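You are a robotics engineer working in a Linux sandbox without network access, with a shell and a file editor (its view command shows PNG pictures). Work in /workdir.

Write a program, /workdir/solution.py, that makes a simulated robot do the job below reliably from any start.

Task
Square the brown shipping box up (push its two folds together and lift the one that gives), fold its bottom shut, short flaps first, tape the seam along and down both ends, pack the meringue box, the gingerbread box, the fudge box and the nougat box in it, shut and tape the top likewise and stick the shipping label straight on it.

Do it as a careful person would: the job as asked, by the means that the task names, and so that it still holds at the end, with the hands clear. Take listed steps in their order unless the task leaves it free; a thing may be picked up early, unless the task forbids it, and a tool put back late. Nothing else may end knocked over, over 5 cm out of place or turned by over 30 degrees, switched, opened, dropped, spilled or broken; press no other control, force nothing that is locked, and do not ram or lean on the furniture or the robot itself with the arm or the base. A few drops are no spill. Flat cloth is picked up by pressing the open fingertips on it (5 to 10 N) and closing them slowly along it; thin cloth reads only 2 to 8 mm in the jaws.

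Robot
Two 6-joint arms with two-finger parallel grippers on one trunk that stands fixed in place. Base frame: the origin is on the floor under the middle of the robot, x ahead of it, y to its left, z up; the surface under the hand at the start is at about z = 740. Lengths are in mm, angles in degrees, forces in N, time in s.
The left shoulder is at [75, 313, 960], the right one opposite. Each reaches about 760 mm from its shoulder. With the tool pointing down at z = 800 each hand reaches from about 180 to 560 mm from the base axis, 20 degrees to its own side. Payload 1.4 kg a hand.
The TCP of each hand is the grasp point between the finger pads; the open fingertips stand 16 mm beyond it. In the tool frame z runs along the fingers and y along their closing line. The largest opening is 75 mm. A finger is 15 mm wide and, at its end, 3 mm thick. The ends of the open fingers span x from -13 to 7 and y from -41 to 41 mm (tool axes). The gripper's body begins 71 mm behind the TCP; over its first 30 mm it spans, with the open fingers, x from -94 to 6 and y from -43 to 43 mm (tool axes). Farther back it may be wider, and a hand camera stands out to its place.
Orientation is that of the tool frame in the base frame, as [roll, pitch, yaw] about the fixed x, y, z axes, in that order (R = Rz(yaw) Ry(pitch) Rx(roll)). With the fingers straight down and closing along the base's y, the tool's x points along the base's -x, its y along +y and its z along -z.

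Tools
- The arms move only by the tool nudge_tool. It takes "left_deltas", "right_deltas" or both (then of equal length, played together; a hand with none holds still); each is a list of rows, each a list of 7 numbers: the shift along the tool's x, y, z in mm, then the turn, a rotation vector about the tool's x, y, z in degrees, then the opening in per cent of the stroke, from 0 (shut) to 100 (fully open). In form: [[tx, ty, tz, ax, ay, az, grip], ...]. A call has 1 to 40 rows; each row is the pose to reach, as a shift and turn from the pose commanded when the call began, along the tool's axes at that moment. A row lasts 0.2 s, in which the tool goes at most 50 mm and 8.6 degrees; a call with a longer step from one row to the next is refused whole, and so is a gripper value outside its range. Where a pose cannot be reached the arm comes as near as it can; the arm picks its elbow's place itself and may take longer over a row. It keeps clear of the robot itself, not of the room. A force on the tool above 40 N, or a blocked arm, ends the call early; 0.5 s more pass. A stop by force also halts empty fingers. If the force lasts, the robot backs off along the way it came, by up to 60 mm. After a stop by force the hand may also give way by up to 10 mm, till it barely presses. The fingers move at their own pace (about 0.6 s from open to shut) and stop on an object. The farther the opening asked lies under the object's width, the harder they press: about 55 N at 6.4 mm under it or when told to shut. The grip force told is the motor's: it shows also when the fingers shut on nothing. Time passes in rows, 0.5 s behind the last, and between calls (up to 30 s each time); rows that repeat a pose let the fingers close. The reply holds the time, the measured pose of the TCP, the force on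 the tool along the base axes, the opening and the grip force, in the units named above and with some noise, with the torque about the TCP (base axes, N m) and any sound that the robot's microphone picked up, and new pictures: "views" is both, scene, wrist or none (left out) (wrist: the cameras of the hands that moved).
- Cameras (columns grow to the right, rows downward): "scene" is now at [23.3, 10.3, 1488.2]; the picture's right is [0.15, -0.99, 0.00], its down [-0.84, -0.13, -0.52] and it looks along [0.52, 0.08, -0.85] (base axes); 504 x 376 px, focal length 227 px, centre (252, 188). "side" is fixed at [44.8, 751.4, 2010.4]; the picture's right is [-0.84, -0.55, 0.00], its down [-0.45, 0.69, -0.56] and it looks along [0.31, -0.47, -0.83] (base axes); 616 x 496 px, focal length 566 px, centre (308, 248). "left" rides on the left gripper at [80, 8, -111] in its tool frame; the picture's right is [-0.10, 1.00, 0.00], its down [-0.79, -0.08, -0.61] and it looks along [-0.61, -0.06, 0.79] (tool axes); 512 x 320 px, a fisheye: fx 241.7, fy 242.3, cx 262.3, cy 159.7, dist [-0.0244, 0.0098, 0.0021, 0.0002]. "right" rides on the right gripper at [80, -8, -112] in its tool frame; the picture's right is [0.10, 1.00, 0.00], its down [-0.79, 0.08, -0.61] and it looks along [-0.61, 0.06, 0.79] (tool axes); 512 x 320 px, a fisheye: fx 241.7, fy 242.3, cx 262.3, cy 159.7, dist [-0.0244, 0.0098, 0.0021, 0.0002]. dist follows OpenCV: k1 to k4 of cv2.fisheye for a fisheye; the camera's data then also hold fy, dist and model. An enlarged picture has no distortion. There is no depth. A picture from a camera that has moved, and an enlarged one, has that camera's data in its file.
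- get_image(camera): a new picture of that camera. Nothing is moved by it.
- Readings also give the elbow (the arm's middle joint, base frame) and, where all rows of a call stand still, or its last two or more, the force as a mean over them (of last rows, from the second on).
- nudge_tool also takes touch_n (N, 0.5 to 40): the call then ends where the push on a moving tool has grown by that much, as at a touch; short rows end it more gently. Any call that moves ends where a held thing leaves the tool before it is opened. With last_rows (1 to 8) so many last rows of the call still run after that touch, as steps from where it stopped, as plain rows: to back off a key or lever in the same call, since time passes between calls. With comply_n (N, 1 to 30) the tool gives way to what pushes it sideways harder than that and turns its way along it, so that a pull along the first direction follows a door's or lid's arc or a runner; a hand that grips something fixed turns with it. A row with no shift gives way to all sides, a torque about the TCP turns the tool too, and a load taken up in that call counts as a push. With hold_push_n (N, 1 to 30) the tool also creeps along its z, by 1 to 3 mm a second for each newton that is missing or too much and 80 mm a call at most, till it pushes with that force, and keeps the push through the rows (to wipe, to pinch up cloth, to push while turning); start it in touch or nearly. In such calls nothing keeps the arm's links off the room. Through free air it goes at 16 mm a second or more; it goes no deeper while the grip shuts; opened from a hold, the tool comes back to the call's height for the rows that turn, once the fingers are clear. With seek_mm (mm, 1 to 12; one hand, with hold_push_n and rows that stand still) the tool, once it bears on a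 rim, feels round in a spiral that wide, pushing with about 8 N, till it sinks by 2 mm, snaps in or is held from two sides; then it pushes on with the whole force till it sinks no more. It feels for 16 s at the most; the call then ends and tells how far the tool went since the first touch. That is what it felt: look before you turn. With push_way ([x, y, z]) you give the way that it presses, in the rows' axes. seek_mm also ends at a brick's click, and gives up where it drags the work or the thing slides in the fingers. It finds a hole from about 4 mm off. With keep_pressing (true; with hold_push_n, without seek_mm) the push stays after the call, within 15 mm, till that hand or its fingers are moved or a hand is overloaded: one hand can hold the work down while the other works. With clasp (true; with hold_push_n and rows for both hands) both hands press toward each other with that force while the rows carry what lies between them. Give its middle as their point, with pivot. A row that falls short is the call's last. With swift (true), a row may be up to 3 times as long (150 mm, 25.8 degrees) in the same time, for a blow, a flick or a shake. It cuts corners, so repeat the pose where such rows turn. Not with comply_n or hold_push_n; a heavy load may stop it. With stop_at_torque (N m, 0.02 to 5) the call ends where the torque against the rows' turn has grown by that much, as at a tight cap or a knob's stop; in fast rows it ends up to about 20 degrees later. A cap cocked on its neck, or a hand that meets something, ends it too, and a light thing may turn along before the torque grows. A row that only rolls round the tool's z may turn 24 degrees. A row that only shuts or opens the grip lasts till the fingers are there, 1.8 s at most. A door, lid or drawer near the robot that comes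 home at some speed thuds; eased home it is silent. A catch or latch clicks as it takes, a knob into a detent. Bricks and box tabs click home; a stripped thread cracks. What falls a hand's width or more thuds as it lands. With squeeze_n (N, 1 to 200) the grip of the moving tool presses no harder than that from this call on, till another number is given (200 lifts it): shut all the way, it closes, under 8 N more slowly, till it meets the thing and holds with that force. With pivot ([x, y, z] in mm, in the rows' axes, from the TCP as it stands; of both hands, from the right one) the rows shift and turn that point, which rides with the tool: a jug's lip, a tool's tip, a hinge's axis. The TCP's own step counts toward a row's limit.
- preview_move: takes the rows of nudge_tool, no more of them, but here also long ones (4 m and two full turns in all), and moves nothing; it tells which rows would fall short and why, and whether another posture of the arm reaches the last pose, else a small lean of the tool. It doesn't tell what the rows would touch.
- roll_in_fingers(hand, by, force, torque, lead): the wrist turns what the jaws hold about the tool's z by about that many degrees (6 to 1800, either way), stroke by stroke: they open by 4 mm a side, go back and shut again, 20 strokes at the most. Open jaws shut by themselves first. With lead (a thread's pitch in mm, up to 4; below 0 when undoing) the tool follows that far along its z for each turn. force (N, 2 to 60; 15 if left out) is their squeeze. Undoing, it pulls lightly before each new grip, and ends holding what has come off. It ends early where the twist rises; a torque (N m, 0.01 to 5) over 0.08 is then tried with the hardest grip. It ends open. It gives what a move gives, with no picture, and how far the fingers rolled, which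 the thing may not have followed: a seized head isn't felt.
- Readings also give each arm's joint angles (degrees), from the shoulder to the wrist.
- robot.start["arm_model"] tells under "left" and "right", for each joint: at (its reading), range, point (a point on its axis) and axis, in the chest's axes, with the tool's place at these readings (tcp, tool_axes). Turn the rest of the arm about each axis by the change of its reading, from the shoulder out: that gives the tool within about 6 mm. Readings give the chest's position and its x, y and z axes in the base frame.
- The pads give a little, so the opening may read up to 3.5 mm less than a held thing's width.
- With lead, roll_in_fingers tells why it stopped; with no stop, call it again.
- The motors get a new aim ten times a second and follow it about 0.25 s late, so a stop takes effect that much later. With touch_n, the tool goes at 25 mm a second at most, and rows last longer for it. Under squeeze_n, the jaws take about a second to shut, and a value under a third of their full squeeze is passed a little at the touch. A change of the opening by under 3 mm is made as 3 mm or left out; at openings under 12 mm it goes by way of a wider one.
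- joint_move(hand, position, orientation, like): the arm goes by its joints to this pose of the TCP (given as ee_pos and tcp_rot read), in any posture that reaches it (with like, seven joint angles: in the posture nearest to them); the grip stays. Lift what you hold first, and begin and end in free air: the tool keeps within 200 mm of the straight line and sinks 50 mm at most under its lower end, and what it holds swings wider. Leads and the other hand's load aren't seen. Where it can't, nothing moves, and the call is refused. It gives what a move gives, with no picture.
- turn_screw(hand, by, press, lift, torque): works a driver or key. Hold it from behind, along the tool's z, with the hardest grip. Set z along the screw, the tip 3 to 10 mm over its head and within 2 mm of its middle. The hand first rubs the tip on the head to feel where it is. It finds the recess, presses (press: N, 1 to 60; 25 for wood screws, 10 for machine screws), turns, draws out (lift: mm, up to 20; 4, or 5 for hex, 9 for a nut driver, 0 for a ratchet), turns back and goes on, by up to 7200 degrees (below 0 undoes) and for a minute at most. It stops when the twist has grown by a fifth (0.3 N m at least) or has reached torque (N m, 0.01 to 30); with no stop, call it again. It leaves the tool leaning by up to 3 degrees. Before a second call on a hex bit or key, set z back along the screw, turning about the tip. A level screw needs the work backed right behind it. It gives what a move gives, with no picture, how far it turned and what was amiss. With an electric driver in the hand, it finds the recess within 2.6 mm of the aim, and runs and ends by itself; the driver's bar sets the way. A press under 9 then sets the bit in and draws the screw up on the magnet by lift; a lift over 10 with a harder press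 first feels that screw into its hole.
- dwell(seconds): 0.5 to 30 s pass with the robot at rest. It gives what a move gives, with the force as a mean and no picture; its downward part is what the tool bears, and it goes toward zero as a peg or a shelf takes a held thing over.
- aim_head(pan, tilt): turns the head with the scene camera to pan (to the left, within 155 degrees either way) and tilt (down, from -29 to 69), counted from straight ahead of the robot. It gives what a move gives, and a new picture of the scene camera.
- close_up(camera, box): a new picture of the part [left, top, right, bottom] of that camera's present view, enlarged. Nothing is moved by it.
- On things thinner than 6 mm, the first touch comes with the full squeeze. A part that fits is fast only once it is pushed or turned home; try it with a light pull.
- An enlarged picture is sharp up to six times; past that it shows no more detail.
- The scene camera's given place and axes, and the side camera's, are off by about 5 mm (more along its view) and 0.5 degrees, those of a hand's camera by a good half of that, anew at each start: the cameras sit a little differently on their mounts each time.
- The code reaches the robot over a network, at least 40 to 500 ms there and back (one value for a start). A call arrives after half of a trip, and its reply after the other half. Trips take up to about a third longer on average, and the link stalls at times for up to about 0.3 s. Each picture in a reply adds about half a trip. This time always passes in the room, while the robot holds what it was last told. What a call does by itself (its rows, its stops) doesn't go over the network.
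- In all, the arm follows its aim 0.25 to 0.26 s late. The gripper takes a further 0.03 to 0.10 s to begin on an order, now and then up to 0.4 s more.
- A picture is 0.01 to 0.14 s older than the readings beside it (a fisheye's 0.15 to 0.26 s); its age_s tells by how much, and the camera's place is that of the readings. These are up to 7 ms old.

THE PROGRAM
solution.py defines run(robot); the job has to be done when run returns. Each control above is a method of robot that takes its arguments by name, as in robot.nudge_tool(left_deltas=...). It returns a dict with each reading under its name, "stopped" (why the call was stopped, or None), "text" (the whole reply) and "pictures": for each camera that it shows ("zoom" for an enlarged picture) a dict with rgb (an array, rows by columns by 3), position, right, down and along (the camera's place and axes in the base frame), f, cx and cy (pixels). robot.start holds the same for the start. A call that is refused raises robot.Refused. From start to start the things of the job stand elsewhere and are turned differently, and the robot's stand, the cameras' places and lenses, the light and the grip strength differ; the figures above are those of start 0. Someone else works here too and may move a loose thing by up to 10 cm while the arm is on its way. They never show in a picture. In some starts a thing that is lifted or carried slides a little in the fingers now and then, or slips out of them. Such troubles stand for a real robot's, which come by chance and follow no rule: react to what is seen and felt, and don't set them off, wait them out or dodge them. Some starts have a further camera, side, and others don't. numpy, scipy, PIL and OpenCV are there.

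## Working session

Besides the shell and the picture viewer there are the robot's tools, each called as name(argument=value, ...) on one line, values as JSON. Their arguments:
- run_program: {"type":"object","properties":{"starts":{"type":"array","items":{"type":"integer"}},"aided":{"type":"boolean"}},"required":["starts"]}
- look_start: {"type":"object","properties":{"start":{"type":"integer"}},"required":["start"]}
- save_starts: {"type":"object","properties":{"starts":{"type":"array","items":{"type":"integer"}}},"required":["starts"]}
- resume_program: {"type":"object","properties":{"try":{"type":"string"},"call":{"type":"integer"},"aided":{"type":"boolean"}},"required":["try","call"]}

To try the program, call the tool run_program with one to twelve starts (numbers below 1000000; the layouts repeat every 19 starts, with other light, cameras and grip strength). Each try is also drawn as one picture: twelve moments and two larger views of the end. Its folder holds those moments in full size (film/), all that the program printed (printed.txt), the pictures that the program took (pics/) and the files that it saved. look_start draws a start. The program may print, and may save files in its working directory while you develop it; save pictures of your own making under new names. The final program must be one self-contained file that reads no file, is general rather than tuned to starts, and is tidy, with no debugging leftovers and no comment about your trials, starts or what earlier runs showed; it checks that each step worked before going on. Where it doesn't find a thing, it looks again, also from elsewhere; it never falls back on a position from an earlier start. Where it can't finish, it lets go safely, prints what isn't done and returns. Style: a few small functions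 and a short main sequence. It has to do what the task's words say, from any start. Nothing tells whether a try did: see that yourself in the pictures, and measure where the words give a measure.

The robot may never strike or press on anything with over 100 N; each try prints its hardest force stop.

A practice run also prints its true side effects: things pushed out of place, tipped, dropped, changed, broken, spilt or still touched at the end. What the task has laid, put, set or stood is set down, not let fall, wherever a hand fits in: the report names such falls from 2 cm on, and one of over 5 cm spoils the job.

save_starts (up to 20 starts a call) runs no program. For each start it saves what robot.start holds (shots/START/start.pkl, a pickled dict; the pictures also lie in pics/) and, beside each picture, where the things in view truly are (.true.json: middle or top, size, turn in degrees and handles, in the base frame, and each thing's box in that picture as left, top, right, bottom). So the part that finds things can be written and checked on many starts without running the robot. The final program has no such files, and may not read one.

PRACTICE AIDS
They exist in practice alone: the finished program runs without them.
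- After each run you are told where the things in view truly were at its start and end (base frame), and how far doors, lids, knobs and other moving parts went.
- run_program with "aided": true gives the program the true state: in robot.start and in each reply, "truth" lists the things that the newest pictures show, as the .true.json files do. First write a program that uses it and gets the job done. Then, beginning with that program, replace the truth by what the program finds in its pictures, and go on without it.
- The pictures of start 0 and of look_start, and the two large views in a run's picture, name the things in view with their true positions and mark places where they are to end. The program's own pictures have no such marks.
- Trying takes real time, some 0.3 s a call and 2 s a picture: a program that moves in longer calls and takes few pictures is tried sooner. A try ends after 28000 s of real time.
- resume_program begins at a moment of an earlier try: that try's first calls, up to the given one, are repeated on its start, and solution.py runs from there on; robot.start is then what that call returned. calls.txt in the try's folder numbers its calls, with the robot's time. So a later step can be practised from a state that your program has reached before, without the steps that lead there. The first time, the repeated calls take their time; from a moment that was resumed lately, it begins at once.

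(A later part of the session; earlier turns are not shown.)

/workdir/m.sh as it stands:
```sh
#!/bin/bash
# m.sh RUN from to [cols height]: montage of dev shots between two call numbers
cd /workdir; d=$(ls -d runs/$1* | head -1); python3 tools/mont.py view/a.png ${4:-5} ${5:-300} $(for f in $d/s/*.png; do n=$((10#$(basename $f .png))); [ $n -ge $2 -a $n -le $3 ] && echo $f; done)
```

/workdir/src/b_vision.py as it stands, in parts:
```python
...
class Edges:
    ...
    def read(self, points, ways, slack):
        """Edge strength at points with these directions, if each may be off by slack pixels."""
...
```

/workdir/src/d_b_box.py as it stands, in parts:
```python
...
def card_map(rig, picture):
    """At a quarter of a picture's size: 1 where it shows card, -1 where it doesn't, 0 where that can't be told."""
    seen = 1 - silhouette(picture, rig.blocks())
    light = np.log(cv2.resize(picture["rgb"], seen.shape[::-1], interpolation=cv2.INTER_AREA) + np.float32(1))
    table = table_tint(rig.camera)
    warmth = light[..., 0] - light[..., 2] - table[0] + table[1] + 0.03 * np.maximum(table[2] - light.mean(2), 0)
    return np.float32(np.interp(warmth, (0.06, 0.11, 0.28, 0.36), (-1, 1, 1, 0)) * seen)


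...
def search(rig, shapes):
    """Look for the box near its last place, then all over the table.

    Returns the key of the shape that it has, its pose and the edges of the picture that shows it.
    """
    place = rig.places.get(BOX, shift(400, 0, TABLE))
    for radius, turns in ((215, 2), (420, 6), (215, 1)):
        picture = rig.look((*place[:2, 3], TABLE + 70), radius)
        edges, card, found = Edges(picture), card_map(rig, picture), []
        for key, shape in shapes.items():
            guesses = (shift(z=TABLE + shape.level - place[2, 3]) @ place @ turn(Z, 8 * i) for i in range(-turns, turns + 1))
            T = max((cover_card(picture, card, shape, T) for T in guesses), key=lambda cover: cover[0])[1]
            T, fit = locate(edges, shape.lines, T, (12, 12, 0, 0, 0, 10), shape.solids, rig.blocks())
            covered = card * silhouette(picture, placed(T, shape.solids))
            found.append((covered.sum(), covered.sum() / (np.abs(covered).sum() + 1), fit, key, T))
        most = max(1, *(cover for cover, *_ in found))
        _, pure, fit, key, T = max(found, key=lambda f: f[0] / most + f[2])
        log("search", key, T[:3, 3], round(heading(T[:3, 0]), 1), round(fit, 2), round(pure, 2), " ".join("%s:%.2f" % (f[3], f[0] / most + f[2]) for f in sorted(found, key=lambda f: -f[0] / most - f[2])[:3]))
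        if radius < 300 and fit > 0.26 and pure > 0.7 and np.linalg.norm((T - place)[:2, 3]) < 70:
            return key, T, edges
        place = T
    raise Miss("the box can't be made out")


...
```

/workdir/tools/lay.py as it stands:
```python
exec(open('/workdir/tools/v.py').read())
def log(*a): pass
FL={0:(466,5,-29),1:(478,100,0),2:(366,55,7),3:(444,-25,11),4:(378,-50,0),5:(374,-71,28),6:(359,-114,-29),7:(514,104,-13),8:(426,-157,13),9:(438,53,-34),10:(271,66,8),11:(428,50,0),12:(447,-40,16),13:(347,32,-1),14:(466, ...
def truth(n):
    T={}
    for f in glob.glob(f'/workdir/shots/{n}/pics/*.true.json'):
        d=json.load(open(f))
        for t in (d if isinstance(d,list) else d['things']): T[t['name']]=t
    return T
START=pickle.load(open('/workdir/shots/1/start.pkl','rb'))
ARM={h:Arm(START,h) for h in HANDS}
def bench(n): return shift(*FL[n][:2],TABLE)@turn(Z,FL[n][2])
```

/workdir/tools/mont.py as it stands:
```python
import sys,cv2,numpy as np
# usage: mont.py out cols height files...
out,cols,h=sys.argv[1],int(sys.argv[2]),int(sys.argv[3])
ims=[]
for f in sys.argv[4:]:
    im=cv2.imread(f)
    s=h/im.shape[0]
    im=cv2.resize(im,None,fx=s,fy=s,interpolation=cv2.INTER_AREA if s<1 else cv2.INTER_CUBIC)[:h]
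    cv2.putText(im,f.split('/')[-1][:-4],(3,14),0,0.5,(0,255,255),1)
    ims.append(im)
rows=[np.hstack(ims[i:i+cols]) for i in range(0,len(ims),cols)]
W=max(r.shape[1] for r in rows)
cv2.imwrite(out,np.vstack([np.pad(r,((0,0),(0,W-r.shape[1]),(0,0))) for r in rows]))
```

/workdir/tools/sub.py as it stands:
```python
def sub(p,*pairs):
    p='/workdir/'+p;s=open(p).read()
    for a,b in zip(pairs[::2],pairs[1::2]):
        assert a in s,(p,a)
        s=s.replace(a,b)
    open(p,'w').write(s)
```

```bash
cd /workdir; python3 - <<'E'
exec(open('tools/sub.py').read())
sub('src/d_b_box.py','''    warmth = light[..., 0] - light[..., 2] - table[0] + table[1] + 0.03 * np.maximum(table[2] - light.mean(2), 0)
    return np.float32(np.interp(warmth, (0.06, 0.11, 0.28, 0.36), (-1, 1, 1, 0)) * seen)''',
'''    warmth, shade = light[..., 0] - light[..., 2] - table[0] + table[1], np.maximum(table[2] - light.mean(2) - 0.35, 0)
    return np.float32(np.clip((warmth + 0.22 * shade - 0.08) / 0.025, -1, 1) * (warmth < 0.3) * seen)''',
'fit > 0.26 and pure > 0.7','fit > 0.28 and pure > 0.75')
E
sed -i 's/fs\[:10\]/fs[7:]/' /tmp/t6.py; python3 /tmp/t6.py
```

```text
runs/090_start7/pics/148_zoom.png 752
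    search 90 [470.9 -67.3 740. ] -9.4 0.43 0.89 90:1.43 72:1.39 84:1.35
runs/090_start10/pics/006_zoom.png 477
    search 3 [271.   66.8 740. ] 8.5 0.35 0.93 3:1.35
    search 3 [271.   66.8 740. ] 8.6 0.35 0.93 3:1.35
    search 3 [270.8  66.8 740. ] 8.5 0.35 0.93 3:1.35
runs/086_start15/pics/487_zoom.png 663
    search (0, 0, 0, 0) [403.8  -7.4 871. ] 11.9 0.44 0.88 (0, 0, 0, 0):1.44 (0, 81, 0, 81):1.38 (44, 88, 52, 88):1.17
    flaps (0, 0, 0, 3) [403.5  -5.5 871. ] 11.4 0.51
runs/086_start15/pics/488_zoom.png 659
    search (0, 0, 0, 0) [403.9  -8.  871. ] 11.7 0.44 0.88 (0, 0, 0, 0):1.44 (0, 81, 0, 81):1.37 (44, 88, 52, 88):1.17
    flaps (0, 0, 0, 0) [403.4  -5.4 871. ] 11.3 0.55
runs/086_start15/pics/519_zoom.png 659
    search (0, 81, 0, 81) [403.9  -3.1 871. ] 11.4 0.45 0.92 (0, 81, 0, 81):1.45 (0, 0, 0, 0):1.25 (90, 90, 90, 90):1.14
    flaps (0, 84, 0, 81) [405.2  -3.8 871. ] 8.7 0.5
runs/086_start15/pics/520_zoom.png 659
    search (0, 81, 0, 81) [403.7  -3.2 871. ] 11.5 0.44 0.92 (0, 81, 0, 81):1.44 (0, 0, 0, 0):1.25 (90, 90, 90, 90):1.14
    flaps (0, 84, 0, 81) [405.2  -3.9 871. ] 8.8 0.51
runs/086_start15/pics/577_zoom.png 663
    search (90, 90, 90, 90) [365.8   6.4 871. ] 11.7 0.41 0.86 (90, 90, 90, 90):1.41 (44, 88, 52, 88):1.34 (0, 81, 0, 81):0.77
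    flaps (90, 90, 90, 90) [365.8   6.3 871. ] 11.7 0.41
runs/086_start15/pics/598_zoom.png 663
    search (90, 90, 90, 90) [402.   -7.1 871. ] 14.7 0.43 0.89 (90, 90, 90, 90):1.43 (44, 88, 52, 88):1.37 (0, 81, 0, 81):1.19
    flaps (90, 90, 90, 90) [402.2  -7.5 871. ] 14.8 0.42
runs/086_start15/pics/626_zoom.png 659
    search (90, 90, 90, 90) [320.7 -32.3 871. ] 14.8 0.32 0.81 (90, 90, 90, 90):1.32 (44, 88, 52, 88):1.27 (0, 81, 0, 81):0.94
    search (90, 90, 90, 90) [320.8 -32.3 871. ] 14.7 0.29 0.82 (90, 90, 90, 90):1.29 (44, 88, 52, 88):1.23 (0, 81, 0, 81):0.91
    search (90, 90, 90, 90) [320.6 -32.3 871. ] 14.7 0.29 0.81 (90, 90, 90, 90):1.29 (44, 88, 52, 88):1.24 (0, 81, 0, 81):1.01
    flaps (90, 90, 90, 90) [320.9 -32.2 871. ] 14.6 0.29
runs/086_start15/pics/651_zoom.png 663
    search (90, 90, 90, 90) [404.9  -8.2 871. ] 14.7 0.42 0.84 (90, 90, 90, 90):1.42 (44, 88, 52, 88):1.37 (0, 81, 0, 81):1.18
    flaps (90, 90, 90, 90) [404.9  -8.2 871. ] 14.8 0.4
runs/086_start15/pics/685_zoom.png 682
    search (44, 88, 52, 88) [436.4 -16.9 871. ] 60.1 0.53 0.82 (44, 88, 52, 88):1.53 (90, 90, 90, 90):1.33 (0, 81, 0, 81):1.09
    flaps (42, 88, 51, 88) [436.  -16.5 871. ] 60.3 0.56
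runs/086_start15/pics/686_zoom.png 682
    search (44, 88, 52, 88) [436.6 -16.9 871. ] 60.1 0.53 0.83 (44, 88, 52, 88):1.53 (90, 90, 90, 90):1.33 (0, 81, 0, 81):1.08
    flaps (42, 88, 51, 88) [436.4 -16.9 871. ] 60.2 0.56
runs/086_start15/pics/687_zoom.png 603
    search (44, 88, 52, 88) [436.2 -16.9 871. ] 60.0 0.49 0.82 (44, 88, 52, 88):1.49 (90, 90, 90, 90):1.30 (0, 81, 0, 81):1.12
    flaps (42, 88, 51, 88) [435.9 -16.4 871. ] 60.3 0.51
runs/086_start15/pics/890_zoom.png 682
    search (90, 90, 90, 90) [345.9 193.6 871. ] 4.7 0.14 0.76 (90, 90, 90, 90):1.11 (0, 81, 0, 81):1.09 (44, 88, 52, 88):1.05
    search (90, 90, 90, 90) [346.  201.1 871. ] 5.4 0.19 0.84 (90, 90, 90, 90):1.19 (44, 88, 52, 88):1.16 (0, 81, 0, 81):1.05
    search (90, 90, 90, 90) [345.6 200.9 871. ] 5.3 0.19 0.83 (90, 90, 90, 90):1.19 (44, 88, 52, 88):1.16 (0, 81, 0, 81):1.05
the box can't be made out
runs/086_start15/pics/892_zoom.png 822
    search (90, 90, 90, 90) [342.4 171.7 871. ] 65.8 0.07 0.59 (90, 90, 90, 90):1.07 (0, 81, 0, 81):1.01 (44, 88, 52, 88):0.97
    search (44, 88, 52, 88) [319.9 169.2 871. ] 94.7 0.46 0.89 (44, 88, 52, 88):1.46 (90, 90, 90, 90):1.31 (0, 81, 0, 81):0.99
    search (44, 88, 52, 88) [320.  169.2 871. ] 94.7 0.46 0.89 (44, 88, 52, 88):1.46 (90, 90, 90, 90):1.31 (0, 81, 0, 81):1.02
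    flaps (57, 88, 54, 88) [320.  169.1 871. ] 94.6 0.49
runs/086_start15/pics/948_zoom.png 645
    search (0, 81, 0, 81) [156.4 103.1 871. ] 40.5 0.08 0.28 (0, 81, 0, 81):1.08 (44, 88, 52, 88):1.05 (90, 90, 90, 90):0.99
    search (0, 81, 0, 81) [150.6 109.6 871. ] 39.9 0.08 0.32 (0, 81, 0, 81):1.08 (90, 90, 90, 90):0.92 (0, 0, 0, 0):0.91
    search (44, 88, 52, 88) [153.1 163.8 871. ] 16.8 0.14 0.4 (44, 88, 52, 88):1.14 (0, 81, 0, 81):1.07 (90, 90, 90, 90):0.95
the box can't be made out
```

View /workdir/view/a.png

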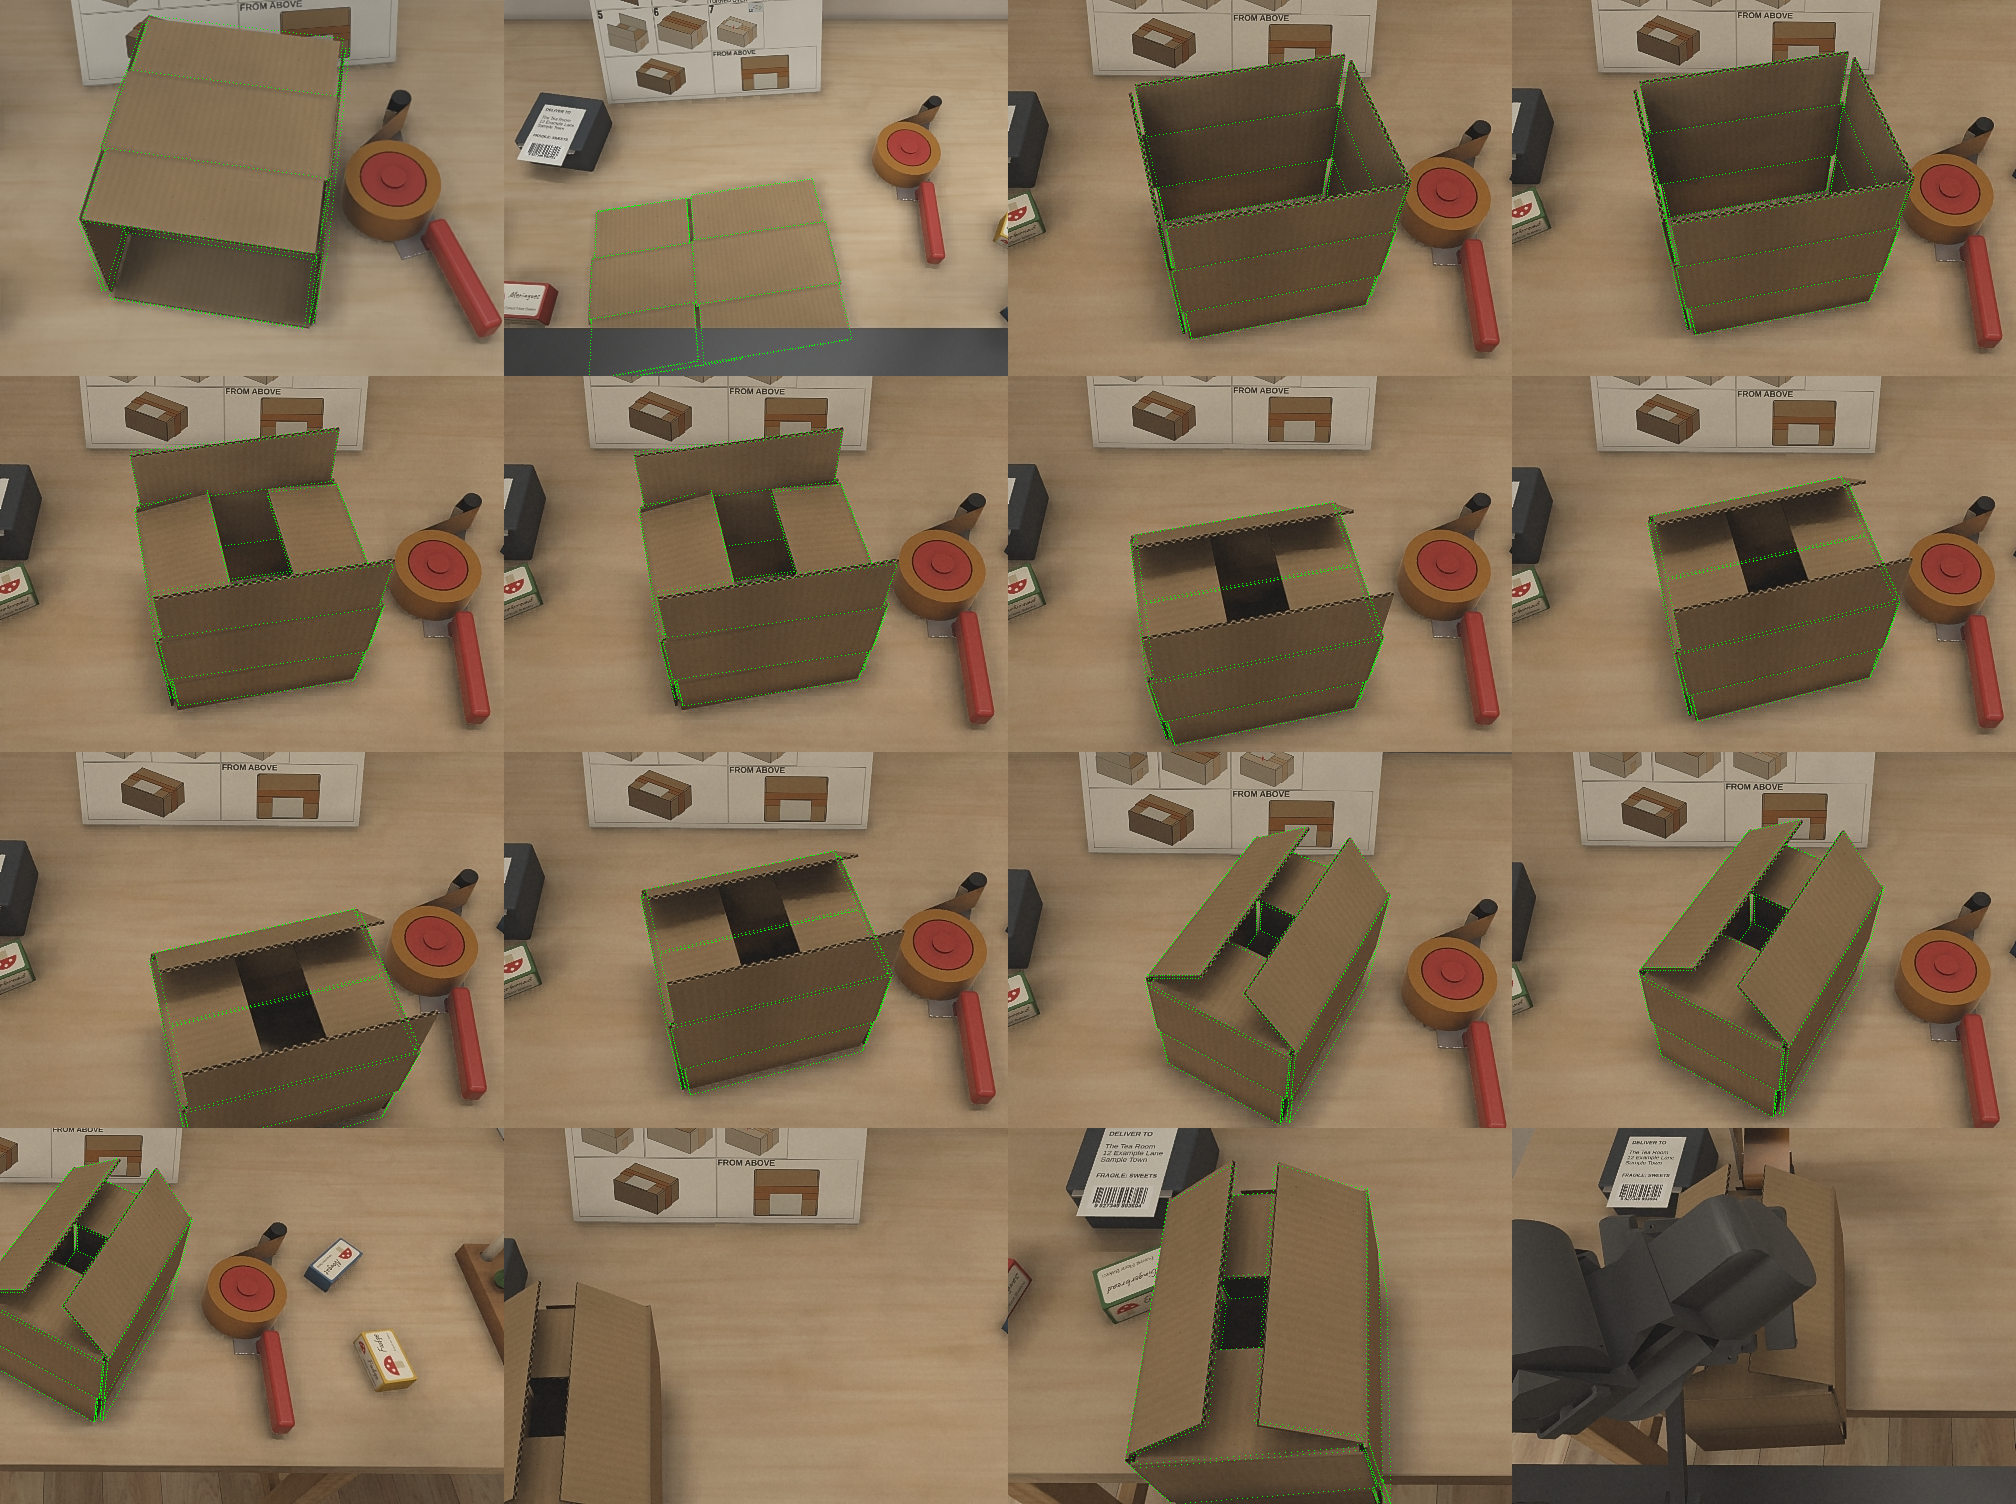

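```bash
cd /workdir; awk '/== 7 tape/{f=1} f' runs/086_start15/log.txt | cut -c1-230 | head -60; ls runs/086_start15/s | tail -22 | tr '\n' ' '
```

```text
== 7 tape call 628 t=1083 14:15
search 90 [434.1 -18.  871. ] 59.7 0.52
search 90 [434.  -17.2 871. ] 60.2 0.52
flaps (42, 88, 51, 88)
easiest 0 -5 0.0
found tape gun [ 346.  -256.5  769. ] -1.8 0.79 0.83
easiest 0  0.0
confirm tape gun [-4.2 -7.9  0. ] 0.2 0.75
see gun right [ 1.8  3.9 -1.1] [-0.   2.2  1.8] 0.81
see gun right [-4.9  0.8  0.1] [ 0.   0.5 -5.6] 0.79
see gun left [ 0.7 -3.3 -0.3] [ 0.  -1.1 -0.5] 0.73
see gun right [ 5.2  1.  -1.5] [-0.  -0.2  3.4] 0.78
confirm shipping box [ 1.9 -0.   0. ] 0.3 0.46
#713 shut! 0.8 | bbf=90 bw=90 fbf=90 ftf=5 lbf=90 lw=90 rbf=90 | in [437.0, -24.0, 916.0] -30.0 | tips [379.4  14.8 924.3] [ 621.8 -113.5 1128.8]
(-140.0, -68, 97, 0, 0) [-140.2   -2.9  -65. ] trim [-0.3  0.4 -2.6] 0 0
(-127.0, -68, 97, 0, 0) [-138.9   -1.3  -71.5] trim [2.7 1.3 2.4] 0 0
(-126.0, -68, 97, 9, 0) [-67.7  -0.8 -67.8] trim [0.  1.4 2.4] 0 0
(-126.0, -68, 97, 9, 0) [-65.8   0.6 -66.7] trim [-0.   1.2  2.2] 0 0
(-126.0, -57, 97, 9, 0) [-66.1   0.8 -58.2] trim [0.  1.1 2.3] 1 0
(-126.0, -46, 97, 9, 0) [-65.9   1.2 -46.7] trim [0.  0.9 2.3] 2 0
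(-126.0, -35, 97, 9, 0) [-66.    1.7 -34.6] trim [0.  0.5 2.2] 2 0
(-126.0, -24, 97, 9, 0) [-65.8   1.8 -26. ] trim [0.  0.3 2.3] 3 0
(-126.0, -13, 97, 9, 0) [-65.7   1.1 -12.4] trim [0.  0.  2.2] 3 0
(-126.0, -8, 97, 5, 0) [-65.3   0.8  -2.7] trim [-0.  -2.4 -1. ] 3 0
(-127.0, -6, 97, 0.01, 0) [-114.8   -3.8   -2.9] trim [-0.   0.4 -1.3] 3 0
(-128.0, 20, 97, 0, 0) [-124.     1.5   17.8] trim [-1.   0.9 -0.2] 3 0
(-99, 18, 97, 0, 0) [-103.7   -1.9   16. ] trim [-0.   1.4  1. ] 3 0
(-99, 12.0, 97, 0, 2) [-97.    1.9   5.9] trim [-0.1 -0.1 -0. ] 3 0
(-99, 12.0, 97, 0, 6) [-95.8   1.5  -3.7] trim [-0.6 -2.6 -0. ] 3 0
(-99, 12.0, 97, 0, 11) [-94.2   4.2 -27.2] trim [-0.8 -5.9 -0. ] 3 0
  #757 heard: snap
(-87, 12.0, np.float64(93.20253164556962), 0, 11) [-79.7   7.6 -42.7] trim [-0.9 -5.9 -0. ] 3 1
(-75, 12.0, np.float64(89.40506329113924), 0, 11) [-70.4  11.6 -42.3] trim [-0.7 -6.  -0. ] 3 1
(-63, 12.0, np.float64(85.60759493670886), 0, 11) [-69.5  13.3 -41.2] trim [-0.2 -6.  -0. ] 3 1
(-51, 12.0, np.float64(81.81012658227849), 0, 11) [-68.4  14.6 -36.9] trim [ 0.5 -6.  -0. ] 3 1
(-39, 12.0, np.float64(78.0126582278481), 0, 11) [-65.9  15.8 -34.2] trim [ 1.2 -5.9 -0. ] 3 1
(-27, 12.0, np.float64(74.21518987341773), 0, 11) [-41.2  17.5 -33.8] trim [ 1.1 -5.9 -0. ] 4 1
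(-15, 12.0, np.float64(70.78571428571429), 0, 11) [-24.7  19.3 -34.8] trim [ 0.7 -6.  -0. ] 4 1
#764 mid! | bbf=90 bw=91 fbf=90 lbf=90 lw=89 rbf=90 rw=89 | in [341.0, 30.0, 916.0] -32.0 | tips [380.6  16.7 924.6] [ 434.7   -6.4 1076.3]
(-3, 12.0, np.float64(67.87142857142857), 0, 11) [ 28.1  31.  -53.6] trim [-1.2 -5.9 -0. ] 4 1
(9, 12.0, np.float64(64.95714285714286), 0, 11) [ 24.5  32.3 -48.3] trim [-1.7 -5.8 -0. ] 4 1
  #769 heard: snap
(21, 12.0, np.float64(62.042857142857144), 0, 11) [ 22.3  29.8 -39.1] trim [-1.6 -5.8 -0. ] 4 2
(33, 12.0, np.float64(59.128571428571426), 0, 11) [ 24.7  23.9 -26.9] trim [-1.3 -5.9 -0. ] 4 2
(45, 12.0, np.float64(56.214285714285715), 0, 11) [ 31.9  14.2 -11.6] trim [-0.8 -5.9 -0. ] 4 2
(57, 12.0, np.float64(53.88), 0, 11) [ 48.6  13.4 -13. ] trim [-0.8 -6.  -0. ] 4 2
(69, 12.0, np.float64(51.96), 0, 11) [54.6 10.4 -4.7] trim [-0.1 -6.  -0. ] 4 2
(81, 12.0, np.float64(50.04), 0, 11) [63.2  3.3  6.9] trim [ 1.7 -5.   0. ] 4 2
(93, 12.0, np.float64(48.12), 0, 11) [74.4 -1.1 14.5] trim [ 4.1 -2.7  0. ] 4 2
(105, 12.0, np.float64(47.0), 0, 11) [86.1  2.9 11.9] trim [ 5.8 -1.3  0. ] 4 2
(106, 13.0, 47, 0, 0.01) [93.6 -4.6 29.5] trim [4.5 4.  0. ] 4 2
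(134.0, 14.0, 47, 0, 0) [105.1   2.1  42.5] trim [ 3.9 -1.  -4.4] 4 2
(132.0, -15, 47, 0, 0) [97.6 -2.3 23. ] trim [ 3.3 -1.5 -4.8] 4 2
(126.0, -15, 47, -2, 0) [92.3 -1.  18.7] trim [-0.  -4.  -4.4] 4 2
(126.0, -15, 47, -5, 0) [87.4  1.5 17.2] trim [-0.  -4.3 -4.2] 4 2
(126.0, -15, 47, -9, 0) [76.6 15.7  5.2] trim [-0.  -4.8 -3.6] 4 2
(126.0, -27, 47, -9, 0) [71.2 15.7 -3.9] trim [-0.  -4.8 -3.6] 4 2
(126.0, -40, 47, -9, 0) [ 69.3  13.2 -11.7] trim [-0.  -4.7 -3.7] 4 2
(126.0, -53, 47, -9, 0) [ 66.6  12.  -16.9] trim [-0.  -4.6 -3.9] 4 2
(126.0, -66, 47, -9, 0) [ 63.6  10.1 -24.1] trim [-0.  -4.5 -4. ] 4 2
0430.png 0464.png 0504.png 0516.png 0540.png 0550.png 0563.png 0591.png 0601.png 0622.png 0713.png 0764.png 0815.png 0896.png 0941.png 0986.png 1074.png 1078.png 1089.png 1092.png 1095.png 1098.png 
```

```bash
cd /workdir; cut -c1-260 runs/081_start1/log.txt | sed -n 1,200p | grep -n -A22 -m1 -i "shut\|press" | head -50; head -3 runs/086_start15/calls.txt; sed -n 708,722p runs/086_start15/calls.txt | cut -c1-250; ./m.sh 086_start15 700 820 3 480
```

```text
7:shut | btf=90 ftf=90 ltf=90 rtf=90 | in [446.0, 12.0, 748.0] 156.0 | tips [375.1  38.  844.6] [ 631.4  -71.  1040.1]
8-(-140.0, -70, 97, 0, 0) [-137.5   -1.1  -68.4] trim [-0.9  0.  -2.9] L [64.9 -3.3 -1.1] []
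9-(-127.0, -70, 97, 0, 0) [-128.7   -0.2  -74.9] trim [-0.3  1.1  2.1] L [64.5 -3.2 -0.9] []
10-(-126.0, -70, 97, 8, 0) [-117.7   -1.8  -71.9] trim [-0.   1.6  2.4] L [64.4 -3.9 -0.9] ['heard: rip']
11-(-126.0, -55, 97, 8, 0) [-116.9   -2.7  -57.5] trim [0.  2.3 2.9] L [64.4 -3.9 -0.9] ['heard: rip']
12-(-126.0, -40, 97, 8, 0) [-116.8   -2.7  -41. ] trim [-0.   2.8  3.2] L [64.4 -3.9 -0.9] ['heard: snap, rip']
13-(-126.0, -25, 97, 8, 0) [-116.9   -2.7  -22.9] trim [-0.   3.2  3.1] L [64.4 -3.9 -0.9] ['heard: rip']
14-(-126.0, -12, 97, 8, 0) [-116.7   -2.6  -11.2] trim [-0.   3.6  3.2] L [64.4 -3.9 -0.9] ['heard: rip']
15-wall1 | btf=90 ftf=90 ltf=90 rtf=90 | in [446.0, 13.0, 748.0] 156.0 | tips [376.1  39.1 844.1] [ 600.3  -55.1 1004.6]
16-(-126.0, -6, 97, 6, 0) [-118.4   -2.1   -6.7] trim [-0.   4.   3.4] L [64.4 -3.9 -0.9] []
17-(-127.0, -6, 97, 0.01, 0) [-124.7    3.2   -5.2] trim [0.  3.4 3.1] L [64.4 -3.9 -0.9] []
18-(-128.0, 20, 97, 0, 0) [-124.7    2.2   25.5] trim [-0.5  0.3  0.1] L [64.4 -3.9 -0.9] []
19-(-99, 18, 97, 0, 0) [-97.9  -0.4  15.6] trim [-0.6  0.4  1.1] L [64.3 -4.2 -0.8] []
20-(-99, 12.0, 97, 0, 2) [-97.7   0.2  11.6] trim [-0.8  0.3 -0. ] L [64.3 -4.2 -0.8] []
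21-(-99, 12.0, 97, 0, 5) [-97.9   0.5  10.3] trim [-0.8  0.2 -0. ] L [64.3 -4.2 -0.8] ['heard: rip']
22-(-99, 12.0, 97, 0, 8) [-97.9   0.7  10. ] trim [-0.9  0.  -0. ] L [64.3 -4.2 -0.8] []
23-(-85, 12.0, 92, 0, 8) [-92.7  -1.2  10.2] trim [1.1 0.  0. ] L [64.3 -4.2 -0.8] []
24-(-55, 12.0, 83, 0, 8) [-49.    0.9   9.1] trim [-0.6 -1.4 -0. ] L [64.1 -4.9 -0.8] []
25-(-20, 12.0, 72, 0, 8) [-22.5   1.7   7.8] trim [ 0.1 -2.9 -0. ] L [64.1 -4.9 -0.8] []
26-mid | btf=90 ftf=90 ltf=90 rtf=90 | in [446.0, 13.0, 748.0] 156.0 | tips [376.8  39.9 844.2] [ 433.5   17.7 1032.5]
27-(15, 12.0, 62, 0, 8) [20.9 -0.6  7.6] trim [-2.1 -4.2 -0. ] L [ 354.9 -351.4  156.2] []
28-(50, 12.0, 55, 0, 8) [47.2  3.3  7.3] trim [-1.6 -5.8 -0. ] L [ 355.  -351.5  156.2] []
29-(80, 12.0, 50, 0, 8) [83.9 -0.3  8.2] trim [-2.7 -5.3 -0. ] L [ 354.8 -352.2  157. ] []
1 0.8 s joint_move
2 1.6 s joint_move
3 4.2 s nudge_tool
708 1218.9 s nudge_tool
709 1220.3 s nudge_tool
710 1221.7 s nudge_tool
711 1223.1 s nudge_tool
712 1224.5 s nudge_tool
713 1224.7 s close_up
714 1227.5 s nudge_tool
715 1229.0 s nudge_tool
716 1230.4 s nudge_tool
717 1231.8 s nudge_tool
718 1233.2 s nudge_tool
719 1234.7 s nudge_tool
720 1236.1 s nudge_tool
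721 1237.5 s nudge_tool
722 1238.9 s nudge_tool
```

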